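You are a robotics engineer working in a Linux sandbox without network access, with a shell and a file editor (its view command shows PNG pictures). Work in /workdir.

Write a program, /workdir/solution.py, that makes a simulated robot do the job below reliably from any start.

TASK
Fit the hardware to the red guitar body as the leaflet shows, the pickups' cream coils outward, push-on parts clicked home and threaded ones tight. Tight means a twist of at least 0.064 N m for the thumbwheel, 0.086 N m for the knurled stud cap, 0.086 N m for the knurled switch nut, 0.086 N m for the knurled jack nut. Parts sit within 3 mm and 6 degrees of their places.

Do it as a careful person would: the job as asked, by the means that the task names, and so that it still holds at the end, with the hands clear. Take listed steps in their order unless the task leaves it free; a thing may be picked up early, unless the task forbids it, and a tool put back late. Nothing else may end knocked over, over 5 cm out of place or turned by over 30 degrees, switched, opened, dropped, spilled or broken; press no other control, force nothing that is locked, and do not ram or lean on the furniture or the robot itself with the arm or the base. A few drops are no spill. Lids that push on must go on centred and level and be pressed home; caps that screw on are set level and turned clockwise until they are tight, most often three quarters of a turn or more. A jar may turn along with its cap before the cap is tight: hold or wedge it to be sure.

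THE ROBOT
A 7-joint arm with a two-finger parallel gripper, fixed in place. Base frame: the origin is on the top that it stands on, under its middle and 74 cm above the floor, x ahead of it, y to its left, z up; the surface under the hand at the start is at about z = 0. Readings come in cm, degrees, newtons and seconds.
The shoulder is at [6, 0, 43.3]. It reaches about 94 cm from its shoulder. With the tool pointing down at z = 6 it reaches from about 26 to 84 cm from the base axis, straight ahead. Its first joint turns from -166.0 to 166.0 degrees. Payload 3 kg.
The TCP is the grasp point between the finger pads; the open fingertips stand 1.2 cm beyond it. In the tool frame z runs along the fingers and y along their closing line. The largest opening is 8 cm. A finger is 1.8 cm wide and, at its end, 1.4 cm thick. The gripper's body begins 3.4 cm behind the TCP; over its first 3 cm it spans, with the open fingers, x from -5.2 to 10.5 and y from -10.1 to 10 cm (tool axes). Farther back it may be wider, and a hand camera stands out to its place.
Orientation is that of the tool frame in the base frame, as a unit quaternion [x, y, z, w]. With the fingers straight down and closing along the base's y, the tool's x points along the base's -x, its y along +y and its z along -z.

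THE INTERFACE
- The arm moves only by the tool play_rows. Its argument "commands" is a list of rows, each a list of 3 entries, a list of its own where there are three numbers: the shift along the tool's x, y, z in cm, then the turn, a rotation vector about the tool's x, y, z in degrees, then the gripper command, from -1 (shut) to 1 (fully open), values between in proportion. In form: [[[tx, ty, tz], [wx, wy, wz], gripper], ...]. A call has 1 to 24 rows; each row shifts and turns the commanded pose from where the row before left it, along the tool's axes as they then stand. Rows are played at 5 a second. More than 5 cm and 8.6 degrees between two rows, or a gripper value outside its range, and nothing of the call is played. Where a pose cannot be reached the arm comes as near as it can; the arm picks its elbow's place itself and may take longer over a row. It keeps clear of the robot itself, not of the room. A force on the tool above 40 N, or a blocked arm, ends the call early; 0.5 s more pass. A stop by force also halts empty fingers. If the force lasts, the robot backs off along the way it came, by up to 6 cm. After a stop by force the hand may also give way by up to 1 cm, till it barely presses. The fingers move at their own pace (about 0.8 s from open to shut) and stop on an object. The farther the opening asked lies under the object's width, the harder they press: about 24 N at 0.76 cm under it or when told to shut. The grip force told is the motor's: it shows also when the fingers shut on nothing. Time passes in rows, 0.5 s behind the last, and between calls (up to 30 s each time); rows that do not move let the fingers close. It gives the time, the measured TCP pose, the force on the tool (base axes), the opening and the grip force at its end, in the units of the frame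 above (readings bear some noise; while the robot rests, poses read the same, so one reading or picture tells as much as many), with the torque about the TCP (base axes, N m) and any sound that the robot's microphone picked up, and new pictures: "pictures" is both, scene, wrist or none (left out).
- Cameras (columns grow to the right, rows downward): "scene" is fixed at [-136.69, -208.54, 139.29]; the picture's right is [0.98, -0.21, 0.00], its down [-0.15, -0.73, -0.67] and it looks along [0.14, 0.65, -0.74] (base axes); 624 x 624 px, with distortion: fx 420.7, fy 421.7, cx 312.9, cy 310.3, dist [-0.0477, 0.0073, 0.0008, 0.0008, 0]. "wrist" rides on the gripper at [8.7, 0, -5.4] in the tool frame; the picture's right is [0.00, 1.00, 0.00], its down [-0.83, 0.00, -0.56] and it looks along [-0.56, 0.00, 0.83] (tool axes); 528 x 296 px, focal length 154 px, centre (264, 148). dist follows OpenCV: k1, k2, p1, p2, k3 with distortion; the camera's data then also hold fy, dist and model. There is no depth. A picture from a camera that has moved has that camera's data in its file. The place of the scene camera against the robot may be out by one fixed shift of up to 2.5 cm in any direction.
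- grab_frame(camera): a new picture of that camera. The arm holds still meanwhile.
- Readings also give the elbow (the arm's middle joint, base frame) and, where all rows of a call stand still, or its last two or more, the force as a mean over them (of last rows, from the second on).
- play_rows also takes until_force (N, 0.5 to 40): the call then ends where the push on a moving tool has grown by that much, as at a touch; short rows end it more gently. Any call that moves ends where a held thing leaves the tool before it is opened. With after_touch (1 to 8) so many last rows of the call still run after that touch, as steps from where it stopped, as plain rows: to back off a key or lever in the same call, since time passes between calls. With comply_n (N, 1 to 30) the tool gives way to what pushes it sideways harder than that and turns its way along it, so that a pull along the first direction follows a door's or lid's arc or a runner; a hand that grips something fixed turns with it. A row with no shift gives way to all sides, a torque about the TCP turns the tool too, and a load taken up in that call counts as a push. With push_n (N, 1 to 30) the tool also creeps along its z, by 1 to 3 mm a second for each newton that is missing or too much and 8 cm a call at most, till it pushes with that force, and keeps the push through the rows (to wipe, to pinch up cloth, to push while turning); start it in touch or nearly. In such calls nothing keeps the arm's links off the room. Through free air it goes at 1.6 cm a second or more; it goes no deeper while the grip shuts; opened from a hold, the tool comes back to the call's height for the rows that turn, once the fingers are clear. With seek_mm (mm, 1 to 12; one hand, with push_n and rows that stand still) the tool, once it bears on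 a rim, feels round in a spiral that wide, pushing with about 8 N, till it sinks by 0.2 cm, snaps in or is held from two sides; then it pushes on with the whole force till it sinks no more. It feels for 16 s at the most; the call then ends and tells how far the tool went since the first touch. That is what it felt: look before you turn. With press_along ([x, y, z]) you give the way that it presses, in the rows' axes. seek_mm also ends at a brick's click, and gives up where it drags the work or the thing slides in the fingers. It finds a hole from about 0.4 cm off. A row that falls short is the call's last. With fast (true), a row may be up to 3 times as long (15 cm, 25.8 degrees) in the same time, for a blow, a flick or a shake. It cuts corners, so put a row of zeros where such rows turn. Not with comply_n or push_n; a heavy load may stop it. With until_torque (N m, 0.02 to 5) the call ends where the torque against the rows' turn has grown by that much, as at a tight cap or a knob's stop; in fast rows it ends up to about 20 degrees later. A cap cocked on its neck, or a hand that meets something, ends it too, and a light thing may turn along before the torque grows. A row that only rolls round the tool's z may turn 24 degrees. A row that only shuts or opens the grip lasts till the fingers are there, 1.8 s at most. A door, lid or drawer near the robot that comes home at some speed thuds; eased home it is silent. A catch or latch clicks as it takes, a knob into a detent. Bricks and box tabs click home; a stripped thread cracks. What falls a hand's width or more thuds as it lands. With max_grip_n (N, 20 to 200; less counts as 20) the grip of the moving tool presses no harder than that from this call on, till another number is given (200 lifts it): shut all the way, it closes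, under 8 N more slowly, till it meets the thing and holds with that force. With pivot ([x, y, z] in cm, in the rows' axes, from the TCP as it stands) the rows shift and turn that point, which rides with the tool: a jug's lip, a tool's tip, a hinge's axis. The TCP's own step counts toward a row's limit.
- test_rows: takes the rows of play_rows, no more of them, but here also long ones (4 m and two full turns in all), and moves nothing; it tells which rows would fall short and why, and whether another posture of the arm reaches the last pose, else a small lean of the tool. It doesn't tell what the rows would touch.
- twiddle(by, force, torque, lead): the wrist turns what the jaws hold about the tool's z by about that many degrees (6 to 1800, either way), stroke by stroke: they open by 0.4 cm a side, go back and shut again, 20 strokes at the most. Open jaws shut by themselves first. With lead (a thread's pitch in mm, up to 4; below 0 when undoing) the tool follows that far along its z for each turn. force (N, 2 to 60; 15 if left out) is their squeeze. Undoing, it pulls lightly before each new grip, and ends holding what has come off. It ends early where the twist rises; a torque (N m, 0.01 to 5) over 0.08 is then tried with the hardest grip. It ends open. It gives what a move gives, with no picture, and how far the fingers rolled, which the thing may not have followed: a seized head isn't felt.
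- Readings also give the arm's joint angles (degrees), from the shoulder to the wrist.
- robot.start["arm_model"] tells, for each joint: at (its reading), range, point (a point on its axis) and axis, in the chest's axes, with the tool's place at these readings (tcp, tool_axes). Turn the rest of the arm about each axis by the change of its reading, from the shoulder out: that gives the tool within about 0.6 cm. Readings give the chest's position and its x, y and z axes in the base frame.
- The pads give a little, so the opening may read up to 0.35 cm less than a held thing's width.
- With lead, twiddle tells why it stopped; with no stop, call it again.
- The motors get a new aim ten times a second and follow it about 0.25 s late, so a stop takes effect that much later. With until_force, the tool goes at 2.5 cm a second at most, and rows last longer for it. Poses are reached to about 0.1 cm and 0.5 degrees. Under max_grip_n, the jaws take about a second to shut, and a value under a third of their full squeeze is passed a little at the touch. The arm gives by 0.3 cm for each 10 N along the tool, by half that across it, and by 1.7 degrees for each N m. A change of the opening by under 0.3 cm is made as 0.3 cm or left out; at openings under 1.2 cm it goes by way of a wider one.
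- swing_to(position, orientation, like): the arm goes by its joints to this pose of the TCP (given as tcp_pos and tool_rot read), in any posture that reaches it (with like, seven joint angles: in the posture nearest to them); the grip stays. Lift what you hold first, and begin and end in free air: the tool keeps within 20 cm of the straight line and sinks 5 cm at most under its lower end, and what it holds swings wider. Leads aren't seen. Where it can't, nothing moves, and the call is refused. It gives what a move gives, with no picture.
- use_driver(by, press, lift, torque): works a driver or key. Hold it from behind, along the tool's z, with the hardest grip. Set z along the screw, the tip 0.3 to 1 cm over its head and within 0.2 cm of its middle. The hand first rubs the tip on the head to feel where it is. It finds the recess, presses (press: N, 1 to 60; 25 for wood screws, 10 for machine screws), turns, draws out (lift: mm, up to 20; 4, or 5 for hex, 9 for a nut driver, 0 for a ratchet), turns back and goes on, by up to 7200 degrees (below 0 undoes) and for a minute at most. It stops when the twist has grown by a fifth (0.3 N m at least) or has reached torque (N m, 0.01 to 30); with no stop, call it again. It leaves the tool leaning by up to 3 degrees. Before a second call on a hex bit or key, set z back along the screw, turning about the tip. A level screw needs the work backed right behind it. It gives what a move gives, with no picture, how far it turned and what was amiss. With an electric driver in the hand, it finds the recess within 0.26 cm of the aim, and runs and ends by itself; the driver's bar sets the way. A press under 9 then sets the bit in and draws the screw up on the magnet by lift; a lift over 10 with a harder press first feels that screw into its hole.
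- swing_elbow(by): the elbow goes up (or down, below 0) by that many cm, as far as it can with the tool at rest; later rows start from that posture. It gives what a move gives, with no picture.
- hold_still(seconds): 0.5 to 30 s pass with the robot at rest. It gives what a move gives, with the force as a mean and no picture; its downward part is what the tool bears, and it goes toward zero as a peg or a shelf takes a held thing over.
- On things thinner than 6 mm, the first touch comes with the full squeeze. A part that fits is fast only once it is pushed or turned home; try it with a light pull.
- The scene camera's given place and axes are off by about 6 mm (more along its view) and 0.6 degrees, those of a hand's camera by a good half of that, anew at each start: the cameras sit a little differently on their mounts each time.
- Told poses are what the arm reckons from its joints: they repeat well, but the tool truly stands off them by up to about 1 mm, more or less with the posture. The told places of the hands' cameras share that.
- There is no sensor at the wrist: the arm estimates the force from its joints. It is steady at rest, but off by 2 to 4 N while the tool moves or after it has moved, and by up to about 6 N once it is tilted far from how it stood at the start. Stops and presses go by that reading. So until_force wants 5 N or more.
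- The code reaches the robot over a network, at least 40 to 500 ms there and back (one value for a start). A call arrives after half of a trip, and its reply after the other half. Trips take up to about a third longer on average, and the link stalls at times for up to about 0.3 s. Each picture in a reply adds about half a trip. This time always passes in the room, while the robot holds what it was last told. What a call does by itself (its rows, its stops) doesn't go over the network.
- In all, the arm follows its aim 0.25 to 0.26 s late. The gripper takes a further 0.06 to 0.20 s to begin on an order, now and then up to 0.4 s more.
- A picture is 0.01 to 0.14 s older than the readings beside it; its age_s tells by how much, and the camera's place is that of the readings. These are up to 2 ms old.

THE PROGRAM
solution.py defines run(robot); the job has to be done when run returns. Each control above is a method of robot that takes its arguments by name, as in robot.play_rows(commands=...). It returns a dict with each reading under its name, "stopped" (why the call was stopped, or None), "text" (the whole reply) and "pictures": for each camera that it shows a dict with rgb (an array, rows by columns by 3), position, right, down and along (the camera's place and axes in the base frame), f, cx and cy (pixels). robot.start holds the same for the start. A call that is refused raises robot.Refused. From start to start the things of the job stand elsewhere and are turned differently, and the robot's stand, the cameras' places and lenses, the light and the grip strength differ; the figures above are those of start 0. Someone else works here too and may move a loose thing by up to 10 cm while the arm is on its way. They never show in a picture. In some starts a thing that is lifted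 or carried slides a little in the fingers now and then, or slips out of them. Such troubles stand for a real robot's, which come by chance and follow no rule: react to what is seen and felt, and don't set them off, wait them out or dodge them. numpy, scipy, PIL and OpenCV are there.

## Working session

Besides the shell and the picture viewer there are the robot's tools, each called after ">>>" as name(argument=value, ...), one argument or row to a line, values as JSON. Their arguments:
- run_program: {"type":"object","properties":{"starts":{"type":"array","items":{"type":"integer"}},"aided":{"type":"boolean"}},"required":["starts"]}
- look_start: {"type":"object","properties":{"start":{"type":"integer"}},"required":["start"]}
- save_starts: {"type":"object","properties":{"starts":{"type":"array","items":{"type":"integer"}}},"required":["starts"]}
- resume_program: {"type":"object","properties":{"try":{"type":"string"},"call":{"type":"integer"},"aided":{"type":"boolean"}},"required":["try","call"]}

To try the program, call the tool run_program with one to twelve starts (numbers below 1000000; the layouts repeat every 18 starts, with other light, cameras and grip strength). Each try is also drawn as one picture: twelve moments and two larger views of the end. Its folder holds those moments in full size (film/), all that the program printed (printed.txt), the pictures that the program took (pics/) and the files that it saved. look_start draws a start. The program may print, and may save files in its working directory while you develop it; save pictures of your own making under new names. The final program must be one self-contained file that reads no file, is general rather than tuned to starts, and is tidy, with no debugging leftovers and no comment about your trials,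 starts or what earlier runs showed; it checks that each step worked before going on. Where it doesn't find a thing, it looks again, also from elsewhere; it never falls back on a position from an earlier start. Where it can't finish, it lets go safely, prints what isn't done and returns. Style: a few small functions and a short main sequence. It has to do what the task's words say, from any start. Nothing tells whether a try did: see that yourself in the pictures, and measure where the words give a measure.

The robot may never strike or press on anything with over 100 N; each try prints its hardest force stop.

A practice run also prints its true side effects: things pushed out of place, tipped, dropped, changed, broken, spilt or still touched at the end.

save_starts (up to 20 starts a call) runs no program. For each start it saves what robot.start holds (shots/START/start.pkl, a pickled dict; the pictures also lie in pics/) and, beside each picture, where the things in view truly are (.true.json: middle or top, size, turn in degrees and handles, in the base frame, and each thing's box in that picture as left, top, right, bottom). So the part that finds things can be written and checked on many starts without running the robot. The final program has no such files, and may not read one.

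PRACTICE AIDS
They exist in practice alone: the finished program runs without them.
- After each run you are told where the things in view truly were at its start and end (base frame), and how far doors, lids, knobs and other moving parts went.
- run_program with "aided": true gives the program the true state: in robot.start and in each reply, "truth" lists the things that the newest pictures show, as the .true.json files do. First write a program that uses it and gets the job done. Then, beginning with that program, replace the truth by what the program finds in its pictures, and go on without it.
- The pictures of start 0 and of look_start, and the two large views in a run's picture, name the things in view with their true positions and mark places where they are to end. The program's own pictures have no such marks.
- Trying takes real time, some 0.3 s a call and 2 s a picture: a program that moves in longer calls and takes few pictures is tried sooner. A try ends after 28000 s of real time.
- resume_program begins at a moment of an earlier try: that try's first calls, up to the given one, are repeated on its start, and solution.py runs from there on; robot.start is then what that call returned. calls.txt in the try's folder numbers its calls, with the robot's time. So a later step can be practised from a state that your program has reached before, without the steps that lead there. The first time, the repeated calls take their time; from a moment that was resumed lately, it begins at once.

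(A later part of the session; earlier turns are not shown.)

View /workdir/pics/m.png

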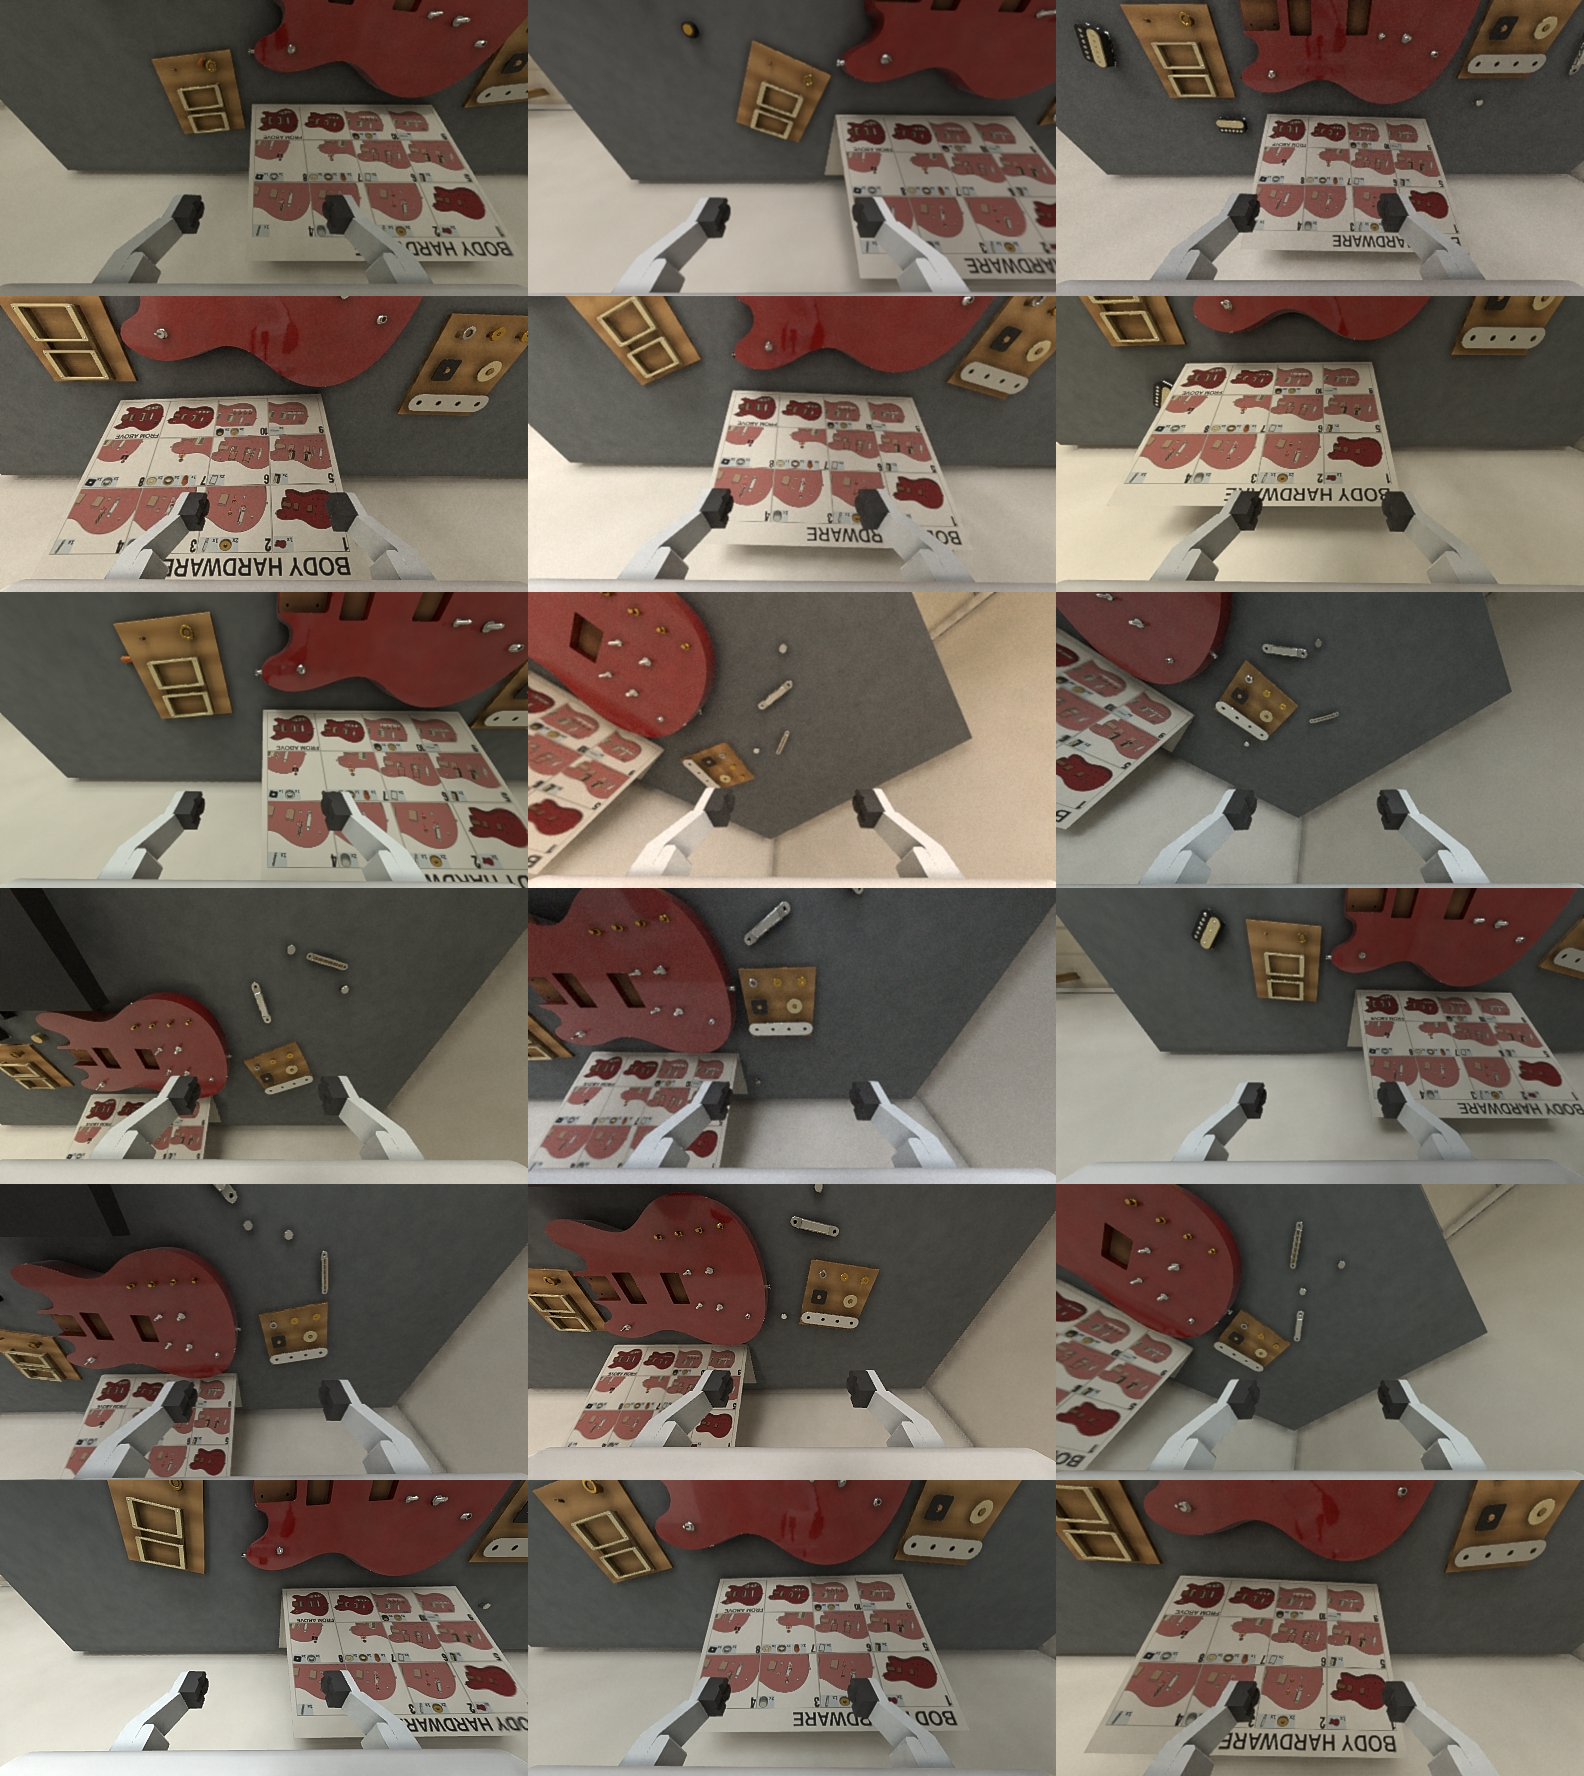

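```bash
mkdir -p /workdir/dev; cd /workdir; cat > dev/base0.py <<'EOF'
import numpy as np, cv2, pickle, time
from scipy.spatial.transform import Rotation as Rot

def down(yaw=0.0, pitch=0.0):
    """tool pointing down; yaw about base z; pitch>0 tips the fingers outward"""
    R0 = np.diag([-1.0, 1.0, -1.0])
    return Rot.from_euler('z', yaw, degrees=True).as_matrix() @ Rot.from_euler('y', -pitch, degrees=True).as_matrix() @ R0

class Arm:
    def __init__(s, robot):
        s.r = robot; s.last = robot.start; s.g = 1.0; s.n = 0; s.log = []
    @property
    def p(s): return np.array(s.last['tcp_pos'], float)
    @property
    def R(s): return Rot.from_quat(s.last['tool_rot']).as_matrix()
    def play(s, rows, **kw):
        s.last = s.r.play_rows(commands=rows, **kw); return s.last
    def move(s, p, R=None, step=4.5, **kw):
        p = np.array(p, float); p0, R0 = s.p, s.R
        if R is None: R = R0
        w = Rot.from_matrix(R0.T @ R).as_rotvec()
        n = int(max(1, np.ceil(np.linalg.norm(p - p0) / step), np.ceil(np.degrees(np.linalg.norm(w)) / 8)))
        rows = []
        for i in range(n):
            Ri = R0 @ Rot.from_rotvec(w * i / n).as_matrix()
            rows.append([(Ri.T @ (p - p0) / n).tolist(), np.degrees(w / n).tolist(), s.g])
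        for i in range(0, n, 24):
            s.play(rows[i:i + 24], **kw)
            if s.last['stopped']: print('stopped', s.last['stopped']); break
        return s.last
    def shot(s, tag=''):
        r = s.r.grab_frame(camera='wrist')
        pic = r['pictures']['wrist']
        s.log.append(dict(pic=pic, tag=tag, tcp=s.p, R=s.R, truth=r.get('truth'), width=s.last['width']))
        return pic
    def save(s):
        pickle.dump(s.log, open('log.pkl', 'wb'))
EOF
cat dev/base0.py > solution.py; cat >> solution.py <<'EOF'

def run(robot):
    a = Arm(robot)
    print(robot.start.get('truth'))
    CAM = np.array([8.7, 0, -5.4])
    def cam_at(c, R):
        a.move(np.array(c) - R @ CAM, R); print(np.round(np.array(c) - R @ CAM,2), a.last['text'])
    a.move([40, 0, 32], down(0))
    R = down(2, 25)
    for x, z in [(44.5, 29), (42, 23), (39.5, 17.5)]:
        for y in [6, -4.5, -15, -25]:
            cam_at([x + (-9.5 - y) * 0.035 - 1, y, z], R)
            a.shot('leaf')
    a.move([40, -20, 32], down(0))
    print(robot.grab_frame(camera='wrist').keys())
    for p in [[30, -38, 25], [30, 0, 25], [30, 38, 25], [25,12,15],[25,-10,15]]:
        a.move([p[0],p[1],25], down(0)); a.move(p, down(0)); print(p, a.last['tcp_pos']); a.shot('top')
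    a.save()
EOF
```

```text
(no output)
```

>>> run_program(
  starts=[3],
  aided=true,
)

```text
start 3: the program ran to its end; ended at 43 s after 42 calls; force stops 0; side effects: none; picture: runs/003_start3/film.png
truly, at the start (base frame, cm): guitar body middle [29.8, -0.1, 3.2], turned -93.0 degrees; pickup middle [-1.7, -28.6, 1.2], turned 41.0 degrees; pickup middle [23.5, -36.2, 1.2], turned 91.0 degrees; control plate middle [50.5, 37.0, 1.8], turned -91.0 degrees; switch disc middle [44.6, 40.7, 1.8], turned -91.0 degrees; jack plate middle [44.4, 32.7, 1.8], turned -91.0 degrees; pickup ring middle [37.6, -33.5, 2.1], turned 0.0 degrees; pickup ring middle [43.5, -33.5, 2.1], turned 0.0 degrees; thumbwheel middle [39.1, 42.3, 1.9], turned -91.0 degrees; thumbwheel middle [39.0, 37.3, 1.9], turned -91.0 degrees; knurled jack nut middle [38.9, 32.3, 2.0], turned -91.0 degrees; leaflet middle [59.3, -9.5, 13.3], turned -88.0 degrees; parts board middle [38.0, -33.5, 1.1], turned -90.0 degrees
truly, at the end (base frame, cm): guitar body middle [29.8, -0.1, 3.2], turned -93.0 degrees; pickup middle [-1.7, -28.6, 1.2], turned 41.0 degrees; pickup middle [23.5, -36.2, 1.2], turned 91.0 degrees; saddle bridge middle [25.6, 26.8, 0.7], turned -6.0 degrees; control plate middle [50.5, 37.0, 1.8], turned -91.0 degrees; switch disc middle [44.6, 40.7, 1.8], turned -91.0 degrees; jack plate middle [44.4, 32.7, 1.8], turned -91.0 degrees; pickup ring middle [37.6, -33.5, 2.1], turned 0.0 degrees; pickup ring middle [43.5, -33.5, 2.1], turned 0.0 degrees; thumbwheel middle [39.1, 42.3, 1.9], turned -91.0 degrees; knurled stud cap middle [16.6, 25.6, 0.6], turned 72.0 degrees; thumbwheel middle [39.0, 37.3, 1.9], turned -91.0 degrees; volume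 knob middle [23.1, -29.6, 0.7], turned -30.0 degrees; volume knob middle [23.9, -43.0, 0.7], turned 25.0 degrees; knurled switch nut middle [31.8, -29.5, 2.0], turned -90.0 degrees; switch tip middle [19.4, -45.6, 0.5], turned -166.0 degrees
: [-0.01, 0.01, 43.27]
chest axes: [[1.0, 0.0, 0.0], [0.0, 1.0, 0.0], [0.0, 0.0, 1.0]]
[ 51.7  -24.65  21.78] clock: 16.8
tcp_pos: [51.61, -24.71, 21.71]
tool_rot: [-0.018, 0.976, 0.005, 0.216]
force: [2.8, 0.0, 0.8]
moment: [0.09, 0.52, 0.04]
width: 7.99
grasp_force: 0.0
joint angles: [-2.1, 16.6, -21.8, 137.7, 78.0, 16.4, -98.2]
elbow: [22.22, -3.7, 71.41]
joints allow a turn about the tool's z of: [210.0, -110.0]
chest position: [-0.01, 0.01, 43.27]
chest axes: [[1.0, 0.0, 0.0], [0.0, 1.0, 0.0], [0.0, 0.0, 1.0]]
[48.12  6.35 16.28] clock: 19.5
tcp_pos: [48.19, 6.49, 16.33]
tool_rot: [-0.015, 0.976, 0.004, 0.216]
force: [1.0, -0.1, 1.6]
moment: [0.13, 0.09, 0.09]
width: 7.99
grasp_force: 0.1
joint angles: [45.1, 22.6, -26.3, 138.2, 149.4, 2.4, -128.3]
elbow: [22.0, 10.88, 69.72]
joints allow a turn about the tool's z of: [260.0, -160.0]
chest position: [-0.01, 0.02, 43.27]
chest axes: [[1.0, 0.0002, 0.0], [-0.0002, 1.0, 0.0], [0.0, 0.0, 1.0]]
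[48.49 -4.15 16.28] clock: 21.1
tcp_pos: [48.51, -4.24, 16.29]
tool_rot: [-0.015, 0.976, 0.006, 0.215]
force: [0.8, -0.5, 2.2]
moment: [0.23, 0.31, 0.02]
width: 7.99
grasp_force: 0.1
joint angles: [33.8, 20.7, -29.2, 143.0, 129.9, 9.7, -122.1]
elbow: [23.08, 6.61, 70.3]
joints allow a turn about the tool's z of: [290.0, -140.0]
chest position: [-0.01, 0.01, 43.27]
chest axes: [[1.0, 0.0, 0.0], [0.0, 1.0, 0.0], [0.0, 0.0, 1.0]]
[ 48.85 -14.65  16.28] clock: 22.9
tcp_pos: [48.83, -14.66, 16.31]
tool_rot: [-0.02, 0.976, 0.001, 0.218]
force: [0.6, -1.0, 1.2]
moment: [0.15, 0.24, 0.1]
width: 7.99
grasp_force: 0.2
joint angles: [23.0, 22.7, -33.7, 142.1, 114.1, 17.0, -119.6]
elbow: [24.8, 3.01, 69.8]
joints allow a turn about the tool's z of: [310.0, -130.0]
chest position: [-0.01, 0.01, 43.27]
chest axes: [[1.0, -0.0001, 0.0], [0.0001, 1.0, 0.0], [0.0, 0.0, 1.0]]
[ 49.2  -24.65  16.28] clock: 24.6
tcp_pos: [49.28, -24.67, 16.25]
tool_rot: [-0.016, 0.976, 0.005, 0.216]
force: [1.1, -0.3, 1.1]
moment: [0.16, 0.28, 0.02]
width: 7.99
grasp_force: 0.1
joint angles: [12.9, 27.9, -37.7, 136.5, 99.6, 25.3, -114.7]
elbow: [27.2, -0.3, 68.2]
joints allow a turn about the tool's z of: [230.0, -100.0]
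chest position: [-0.01, 0.01, 43.27]
chest axes: [[1.0, 0.0, 0.0], [0.0, 1.0, 0.0], [0.0, 0.0, 1.0]]
dict_keys(['stopped', 'text', 'taken', 'truth', 'pictures'])
[30, -38, 25] [30.01, -37.97, 24.96]
[30, 0, 25] [30.1, -8.44, 24.93]
[30, 38, 25] [30.51, -6.52, 25.03]
[25, 12, 15] [30.54, -6.08, 25.0]
[25, -10, 15] [30.44, -6.27, 25.02]
```

```bash
cd /workdir; ls -R runs/003_start3 | head -80; cat runs/003_start3/calls.txt | cut -c1-250; head -c 3000 runs/003_start3/printed.txt
```

```text
runs/003_start3:
calls.txt
film
film.png
log.pkl
pics
printed.txt
solution.py

runs/003_start3/film:
00_0s.png
01_7s.png
02_7s.png
03_13s.png
04_19s.png
05_25s.png
06_25s.png
07_31s.png
08_37s.png
09_42s.png
10_42s.png
11_43s.png

runs/003_start3/pics:
000_scene.json
000_scene.png
000_wrist.json
000_wrist.png
003_wrist.json
003_wrist.png
005_wrist.json
005_wrist.png
008_wrist.json
008_wrist.png
010_wrist.json
010_wrist.png
012_wrist.json
012_wrist.png
015_wrist.json
015_wrist.png
017_wrist.json
017_wrist.png
019_wrist.json
019_wrist.png
022_wrist.json
022_wrist.png
024_wrist.json
024_wrist.png
026_wrist.json
026_wrist.png
029_wrist.json
029_wrist.png
031_wrist.json
031_wrist.png
035_wrist.json
035_wrist.png
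038_wrist.json
038_wrist.png
042_wrist.json
042_wrist.png
045_wrist.json
045_wrist.png
049_wrist.json
049_wrist.png
1 1.3 s play_rows
2 3.0 s play_rows
3 3.2 s grab_frame
4 4.7 s play_rows
5 5.0 s grab_frame
6 6.5 s play_rows
7 6.8 s grab_frame
8 8.3 s play_rows
9 8.6 s grab_frame
10 11.1 s play_rows
11 11.3 s grab_frame
12 12.8 s play_rows
13 13.0 s grab_frame
14 15.1 s play_rows
15 15.3 s grab_frame
16 16.8 s play_rows
17 17.0 s grab_frame
18 19.5 s play_rows
19 19.7 s grab_frame
20 21.1 s play_rows
21 21.3 s grab_frame
22 22.9 s play_rows
23 23.2 s grab_frame
24 24.6 s play_rows
25 24.9 s grab_frame
26 27.2 s play_rows
27 27.4 s grab_frame
28 29.5 s play_rows
29 31.2 s play_rows
30 31.5 s grab_frame
31 34.7 s play_rows
32 35.9 s play_rows
33 36.1 s grab_frame
34 37.1 s play_rows
35 38.1 s play_rows
36 38.3 s grab_frame
37 39.3 s play_rows
38 40.2 s play_rows
39 40.4 s grab_frame
40 41.4 s play_rows
41 42.3 s play_rows
42 42.6 s grab_frame
[{'name': 'guitar body', 'centre': [29.8, -0.1, 3.2], 'size': [43.0, 32.5, 6.3], 'yaw': -93.0, 'tilt': 0, 'foot_top_z': [0.0, 6.3]}, {'name': 'pickup', 'centre': [-1.7, -28.6, 1.2], 'size': [3.8, 6.9, 2.3], 'yaw': 41.0, 'tilt': 0, 'foot_top_z': [0.0, 2.3]}, {'name': 'pickup', 'centre': [23.5, -36.2, 1.2], 'size': [3.8, 6.9, 2.3], 'yaw': 91.0, 'tilt': 0, 'foot_top_z': [0.0, 2.3]}, {'name': 'control plate', 'centre': [50.5, 37.0, 1.8], 'size': [15.8, 3.4, 0.2], 'yaw': -91.0, 'tilt': 0, 'foot_top_z': [1.7, 1.9]}, {'name': 'switch disc', 'centre': [44.6, 40.7, 1.8], 'size': [3.4, 3.4, 0.2], 'yaw': -91.0, 'tilt': 0, 'foot_top_z': [1.7, 1.9]}, {'name': 'jack plate', 'centre': [44.4, 32.7, 1.8], 'size': [3.6, 3.6, 0.2], 'yaw': -91.0, 'tilt': 0, 'foot_top_z': [1.7, 1.9]}, {'name': 'pickup ring', 'centre': [37.6, -33.5, 2.1], 'size': [4.6, 8.9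, 0.7], 'yaw': 0.0, 'tilt': 0, 'foot_top_z': [1.7, 2.4]}, {'name': 'pickup ring', 'centre': [43.5, -33.5, 2.1], 'size': [4.6, 8.9, 0.7], 'yaw': 0.0, 'tilt': 0, 'foot_top_z': [1.7, 2.4]}, {'name': 'thumbwheel', 'centre': [39.1, 42.3, 1.9], 'size': [1.8, 1.8, 0.4], 'yaw': -91.0, 'tilt': 0, 'foot_top_z': [1.7, 2.1]}, {'name': 'thumbwheel', 'centre': [39.0, 37.3, 1.9], 'size': [1.8, 1.8, 0.4], 'yaw': -91.0, 'tilt': 0, 'foot_top_z': [1.7, 2.1]}, {'name': 'knurled jack nut', 'centre': [38.9, 32.3, 2.0], 'size': [1.7, 1.7, 0.6], 'yaw': -91.0, 'tilt': 0, 'foot_top_z': [1.7, 2.3]}, {'name': 'leaflet', 'centre': [59.3, -9.5, 13.3], 'size': [42.0, 19.3, 26.5], 'yaw': -88.0, 'tilt': 0, 'foot_top_z': [0.0, 26.5]}, {'name': 'parts board', 'centre': [38.0, -33.5, 1.1], 'size': [16.0, 17.0, 2.1], 'yaw': -90.0, 'tilt': 0, 'foot_top_z': [0.0, 2.1]}]
[53.12  6.35 27.78] clock: 3.0
tcp_pos: [53.1, 6.42, 27.81]
tool_rot: [-0.017, 0.977, 0.0, 0.212]
force: [1.4, -0.4, 0.9]
moment: [0.14, 0.27, 0.05]
width: 7.99
grasp_force: 0.1
joint angles: [0.1, 0.0, 2.0, 154.8, -33.8, 0.8, 33.7]
elbow: [14.21, 0.3, 74.9]
joints allow a turn about the tool's z of: [80.0, -240.0]
chest position: [-0.01, 0.01, 43.27]
chest axes: [[1.0, 0.0, 0.0], [0.0, 1.0, 0.0], [0.0, 0.0, 1.0]]
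[53.49 -4.15 27.78] clock: 4.7
tcp_pos: [53.57, -4.06, 27.81]
tool_rot: [-0.018, 0.976, 0.008, 0.218]
force: [1.8, -1.0, 3.3]
moment: [0.21, 0.47, 0.12]
width: 7.99
grasp_force: 0.1
joint angles: [2.9, 0.6, -0.9, 153.7, 42.7, 0.7, -42.6]
elbow: [14.59, 0.3, 74.8]
joints allow a turn about the tool's z of: [160.0, -160.0]
chest position: [-0.01, 0.01, 43.27]
chest axes: [[1.0, 0.0, 0.0], [0.0, 1.0, 0.0], [0.0, 0.0, 1.0]]
[ 53.85 -14.65  27.78] clock: 6.5
tcp_pos: [53.73, -14.78, 27.65]
tool_rot: [-0.016, 0.976, 0.003, 0.218]
force: [1.7, -0.3, 0.1]
moment: [0.19, 0.27, 0.05]
width: 7.99
grasp_force: 0.1
joint angles: [-5.3, 3.5, -6.3, 147.4, 53.1, 7.4, -64.9]
elbow: [16.0, -1.8, 74.3]
joints allow a turn about the tool's z of: [180.0, -140.0]
chest position: [-0.01, 0.01, 43.27]
chest axes: [[1.0, -0.0001, 0.0], [0.0001, 1.0, 0.0], [0.0, 0.0, 1.0]]
[ 54.2  -24.65  27.78] clock: 8.
```

View /workdir/runs/003_start3/film.png

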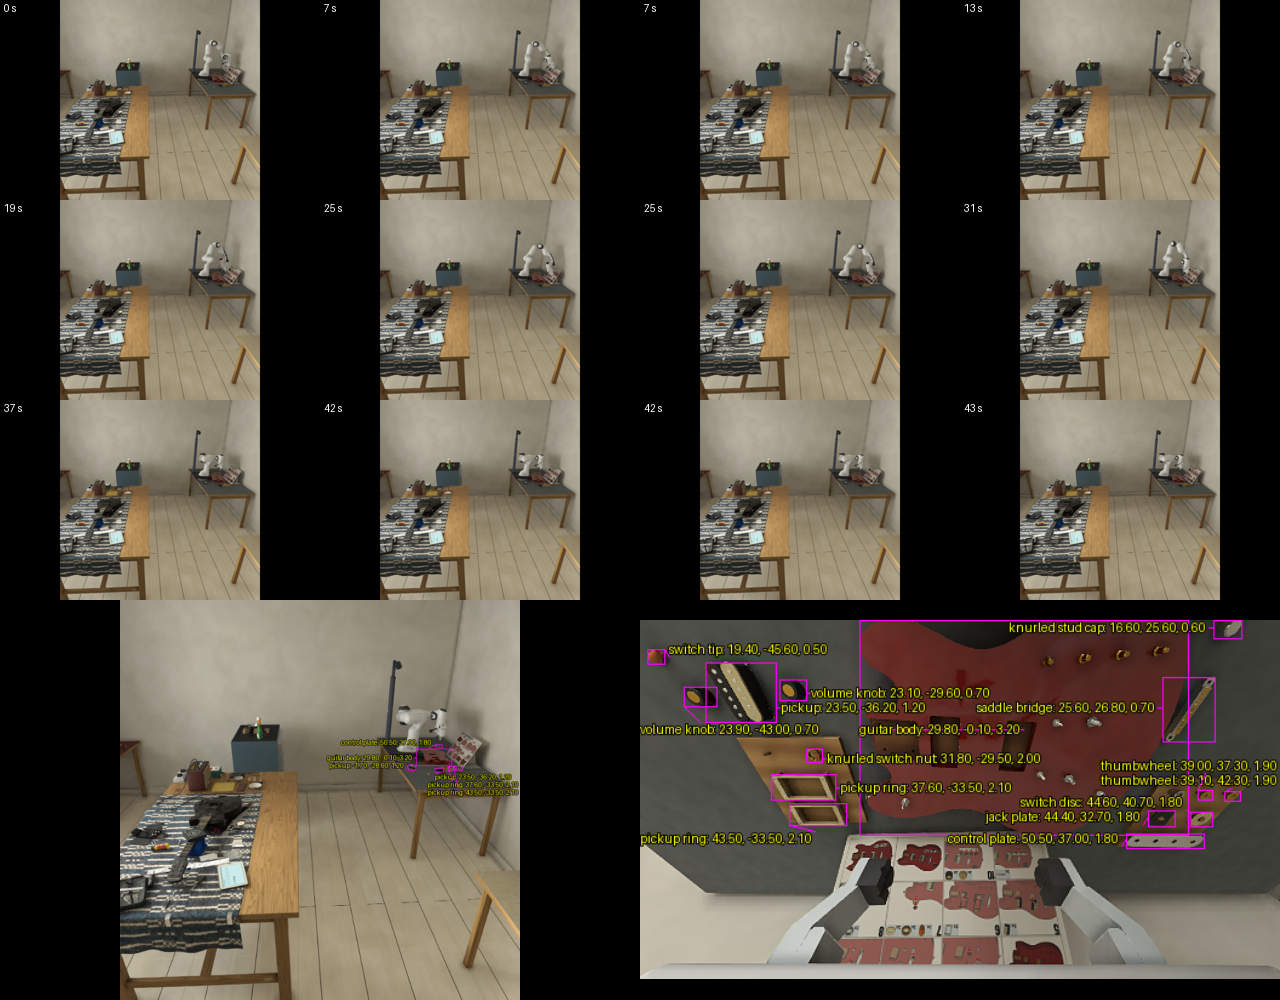

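```bash
cd /workdir; python3 -c "
import pickle,numpy as np,cv2
L=pickle.load(open('runs/003_start3/log.pkl','rb'))
ims=[l['pic']['rgb'][::-1,::-1] for l in L[:12]]
m=np.vstack([np.hstack(ims[i*4:i*4+4]) for i in range(3)])
cv2.imwrite('pics/m.png',m[:,:,::-1])
"
```

```text
(no output)
```

View /workdir/pics/m.png

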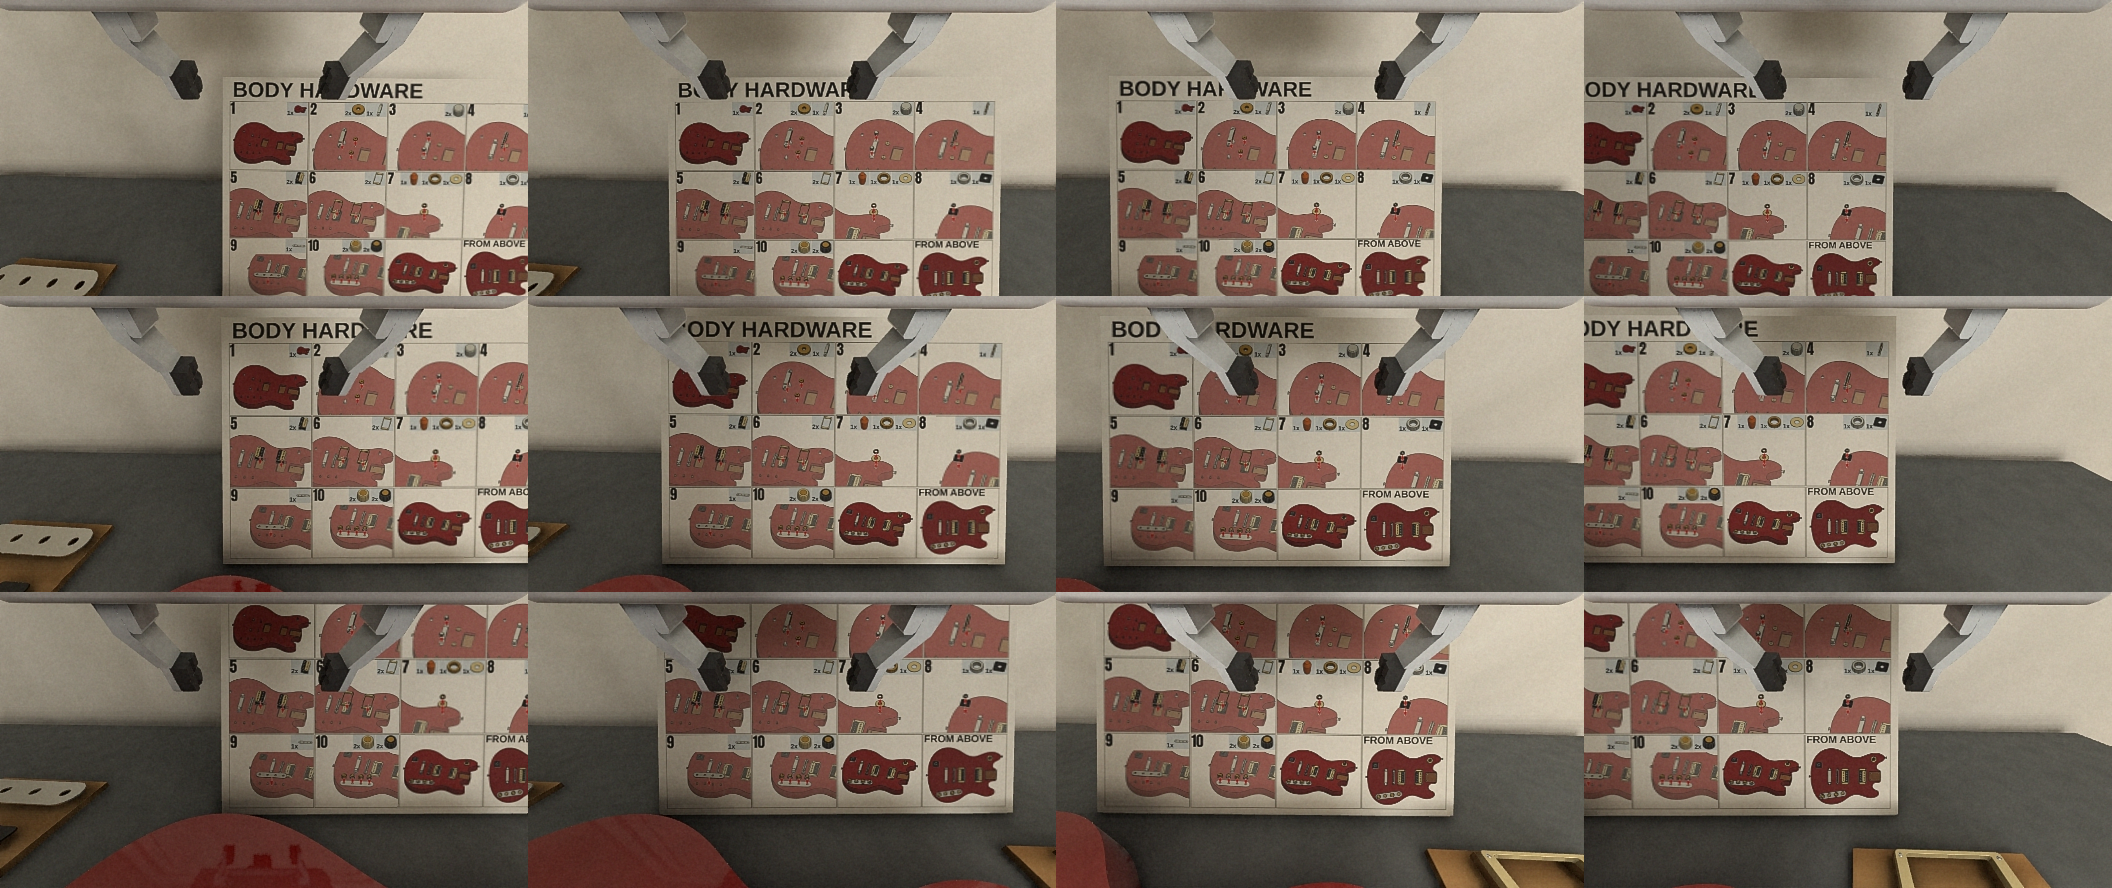

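```bash
cd /workdir; cat > dev/leaf.py <<'EOF'
import pickle,numpy as np,cv2
L=pickle.load(open('runs/003_start3/log.pkl','rb'))
def ray(p,u,v): 
    d=p['right']*(u-p['cx'])/p['f']+p['down']*(v-p['cy'])/p['f']+p['along']; return d/np.linalg.norm(d)
sift=cv2.SIFT_create()
P=[]
for i,j in [(4,6),(5,7),(1,10),(2,9)]:
    a,b=L[i]['pic'],L[j]['pic']
    ka,da=sift.detectAndCompute(a['rgb'],None);kb,db=sift.detectAndCompute(b['rgb'],None)
    for m,n in cv2.BFMatcher().knnMatch(da,db,2):
        if m.distance<.7*n.distance:
            r1,r2=ray(a,*ka[m.queryIdx].pt),ray(b,*kb[m.trainIdx].pt)
            t,res,_,_=np.linalg.lstsq(np.c_[r1,-r2],b['position']-a['position'],rcond=None)
            if len(res) and res[0]<.05 and 10<t[0]<50: P.append(a['position']+t[0]*r1)
P=np.array(P)
for it in range(5):
    A=np.c_[P[:,1:],np.ones(len(P))];c=np.linalg.lstsq(A,P[:,0],rcond=None)[0];r=A@c-P[:,0]
    print(len(P),c,r.std());P=P[abs(r)<2*r.std()]
print(P.min(0),P.max(0))
EOF
python3 dev/leaf.py; grep -n "stopp\|short" runs/003_start3/printed.txt | head
```

```text
580 [-4.00982772e-02  6.01323492e-01  4.88392167e+01] 2.9145212244989893
538 [-3.80192895e-02  5.73676650e-01  4.90940873e+01] 0.12370600819833505
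530 [-3.81206965e-02  5.75116230e-01  4.90712832e+01] 0.07431096090692993
504 [-3.79505121e-02  5.75258901e-01  4.90662446e+01] 0.06560049464545392
479 [-3.76408193e-02  5.75571388e-01  4.90590967e+01] 0.0583737255902566
[ 50.02602552 -29.62158441   1.59211737] [64.42202992 10.48379028 25.90369343]
146:dict_keys(['stopped', 'text', 'taken', 'truth', 'pictures'])
```

```bash
cd /workdir; cat > dev/kin.py <<'EOF'
import numpy as np, pickle
from scipy.spatial.transform import Rotation as Rot
d=pickle.load(open('shots/3/start.pkl','rb'))
m=d['arm_model']
def fk(q):
    R=np.eye(3);t=np.zeros(3);pts=[];axs=[]
    for a,p,q0,qq in zip(m['axis'],m['point'],m['at'],q):
        a=np.array(a);a=a/np.linalg.norm(a);p=np.array(p)
        pts.append(R@p+t);axs.append(R@a)
        Rj=Rot.from_rotvec(a*np.radians(qq-q0)).as_matrix()
        t=t+R@(p-Rj@p);R=R@Rj
    return R@np.array(m['tcp'])+t+[0,0,43.3],R@np.array(m['tool_axes']).T,np.array(pts)+[0,0,43.3],np.array(axs)
if __name__=='__main__':
    np.set_printoptions(precision=3,suppress=True)
    print(m)
    for x in fk([0]*7):print(x)
    print(fk([12.9, 27.9, -37.7, 136.5, 99.6, 25.3, -114.7])[0])
EOF
python3 dev/kin.py
```

```text
{'at': [9.97, -4.78, -10.39, 151.18, -1.55, 33.55, 0.89], 'range': [[-164.0, 164.0], [-99.0, 99.0], [-164.0, 164.0], [6.0, 174.0], [-164.0, 164.0], [-33.0, 179.0], [-209.0, 119.0]], 'point': [[6.0, 0.0, 0.0], [6.0, 0.0, 0.0], [3.41, -0.46, 31.49], [11.63, -0.52, 32.17], [39.71, -0.3, 4.71], [39.71, -0.3, 4.71], [48.51, -0.16, -5.99]], 'axis': [[0.0, 0.0, 1.0], [-0.1731, 0.9849, 0.0], [-0.082, -0.0144, 0.9965], [0.0067, 0.9999, 0.015], [0.5522, 0.0088, -0.8336], [-0.0159, 0.9999, 0.0], [-0.0004, 0.0, -1.0]], 'slides': [False, False, False, False, False, False, False], 'tcp': [48.51, -0.16, -15.99],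 'tool_axes': [[-1.0, -0.0003, 0.0004], [-0.0003, 1.0, 0.0], [-0.0004, 0.0, -1.0]]}
[ -2.798  -0.002 134.002]
[[ 1. -0.  0.]
 [ 0.  1. -0.]
 [-0.  0.  1.]]
[[  6.      0.     43.3  ]
 [  6.      0.     43.3  ]
 [  6.003  -0.005  74.9  ]
 [ 14.251   0.001  74.904]
 [  6.01   -0.003 113.305]
 [  6.01   -0.003 113.305]
 [ -2.795  -0.002 124.002]]
[[ 0.  0.  1.]
 [ 0.  1.  0.]
 [ 0.  0.  1.]
 [-0.  1. -0.]
 [ 0.  0.  1.]
 [ 0.  1.  0.]
 [ 0. -0.  1.]]
[ 49.227 -24.678  16.237]
```

```bash
cd /workdir; cat dev/base0.py > solution.py; cat >> solution.py <<'EOF'

def run(robot):
    a = Arm(robot)
    def test(p,R):
        w = Rot.from_matrix(a.R.T @ R).as_rotvec()
        t0=time.time()
        r = robot.test_rows(commands=[[(a.R.T@(np.array(p)-a.p)).tolist(), np.degrees(w).tolist(), 1]])
        return r
    a.move([36,-5,30],down(0))
    r=test([22,0,8],down(0)); print(r)
    for z in [1,8]:
      for az in [0,-50,-100]:
        for rad in [12,15,18,22,26]:
            for yaw in [0,90,180]:
                p=[6+rad*np.cos(np.radians(az)),rad*np.sin(np.radians(az)),z]
                r=test(p,down(az+yaw)); print('##',z,az,rad,yaw,r['text'].replace('\n',' | '))
EOF
```

```text
(no output)
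```

>>> run_program(
  starts=[3],
)

```text
start 3: the program ran to its end; ended at 21 s after 92 calls; force stops 0; side effects: none; picture: runs/004_start3/film.png
truly, at the start (base frame, cm): guitar body middle [29.8, -0.1, 3.2], turned -93.0 degrees; pickup middle [-1.7, -28.6, 1.2], turned 41.0 degrees; pickup middle [23.5, -36.2, 1.2], turned 91.0 degrees; control plate middle [50.5, 37.0, 1.8], turned -91.0 degrees; switch disc middle [44.6, 40.7, 1.8], turned -91.0 degrees; jack plate middle [44.4, 32.7, 1.8], turned -91.0 degrees; pickup ring middle [37.6, -33.5, 2.1], turned 0.0 degrees; pickup ring middle [43.5, -33.5, 2.1], turned 0.0 degrees; thumbwheel middle [39.1, 42.3, 1.9], turned -91.0 degrees; thumbwheel middle [39.0, 37.3, 1.9], turned -91.0 degrees; knurled jack nut middle [38.9, 32.3, 2.0], turned -91.0 degrees; leaflet middle [59.3, -9.5, 13.3], turned -88.0 degrees; parts board middle [38.0, -33.5, 1.1], turned -90.0 degrees
truly, at the end (base frame, cm): guitar body middle [29.8, -0.1, 3.2], turned -93.0 degrees; pickup middle [-1.7, -28.6, 1.2], turned 41.0 degrees; pickup middle [23.5, -36.2, 1.2], turned 91.0 degrees; saddle bridge middle [25.6, 26.8, 0.7], turned -6.0 degrees; control plate middle [50.5, 37.0, 1.8], turned -91.0 degrees; switch disc middle [44.6, 40.7, 1.8], turned -91.0 degrees; jack plate middle [44.4, 32.7, 1.8], turned -91.0 degrees; pickup ring middle [37.6, -33.5, 2.1], turned 0.0 degrees; pickup ring middle [43.5, -33.5, 2.1], turned 0.0 degrees; thumbwheel middle [39.1, 42.3, 1.9], turned -91.0 degrees; thumbwheel middle [39.0, 37.3, 1.9], turned -91.0 degrees; volume knob middle [23.1, -29.6, 0.7], turned -30.0 degrees; volume knob middle [23.9, -43.0, 0.7], turned 25.0 degrees; knurled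 switch nut middle [31.8, -29.5, 2.0], turned -90.0 degrees; knurled jack nut middle [38.9, 32.3, 2.0], turned -91.0 degrees; leaflet middle [59.3, -9.5, 13.3], turned -88.0 degrees
 at the shoulder); short by 32.9 cm and 9.0 degrees; no clear posture reaches the last pose from here)
## 8 -100 12 180 would fall short: row 1 (row 1: joint 4 at its end (1 is at the shoulder); short by 33.1 cm and 67.0 degrees; no clear posture reaches the last pose from here)
## 8 -100 15 0 would fall short: row 1 (row 1: joint 2, 4 at its end (1 is at the shoulder); short by 33.7 cm and 83.0 degrees; no clear posture reaches the last pose from here)
## 8 -100 15 90 would fall short: row 1 (row 1: joint 2, 4 at its end (1 is at the shoulder); short by 33.7 cm and 9.0 degrees; no clear posture reaches the last pose from here)
## 8 -100 15 180 would fall short: row 1 (row 1: joint 2, 4 at its end (1 is at the shoulder); short by 33.6 cm and 66.0 degrees; no clear posture reaches the last pose from here)
## 8 -100 18 0 would fall short: row 1 (row 1: joint 2, 4 at its end (1 is at the shoulder); short by 34.7 cm and 83.0 degrees; no clear posture reaches the last pose from here; it does with the tool turned by [25.0, 17.0, 0.0] degrees about the base axes)
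## 8 -100 18 90 would fall short: row 1 (row 1: joint 2, 4 at its end (1 is at the shoulder); short by 34.8 cm and 9.0 degrees; no clear posture reaches the last pose from here)
## 8 -100 18 180 would fall short: row 1 (row 1: joint 2, 4 at its end (1 is at the shoulder); short by 34.6 cm and 66.0 degrees; another posture of the arm reaches the last pose)
## 8 -100 22 0 would fall short: row 1 (row 1: joint 2, 4 at its end (1 is at the shoulder); short by 36.1 cm and 83.0 degrees; another posture of the arm reaches the last pose)
## 8 -100 22 90 would fall short: row 1 (row 1: joint 2, 4 at its end (1 is at the shoulder); short by 36.1 cm and 9.0 degrees; another posture of the arm reaches the last pose)
## 8 -100 22 180 would fall short: row 1 (row 1: joint 4 at its end (1 is at the shoulder); short by 36.4 cm and 67.0 degrees; another posture of the arm reaches the last pose)
## 8 -100 26 0 would fall short: row 1 (row 1: joint 2, 4 at its end (1 is at the shoulder); short by 37.8 cm and 82.0 degrees; another posture of the arm reaches the last pose)
## 8 -100 26 90 would fall short: row 1 (row 1: joint 2, 4 at its end (1 is at the shoulder); short by 37.7 cm and 8.0 degrees; another posture of the arm reaches the last pose)
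## 8 -100 26 180 would fall short: row 1 (row 1: joint 2, 4 at its end (1 is at the shoulder); short by 37.7 cm and 66.0 degrees; another posture of the arm reaches the last pose)
```

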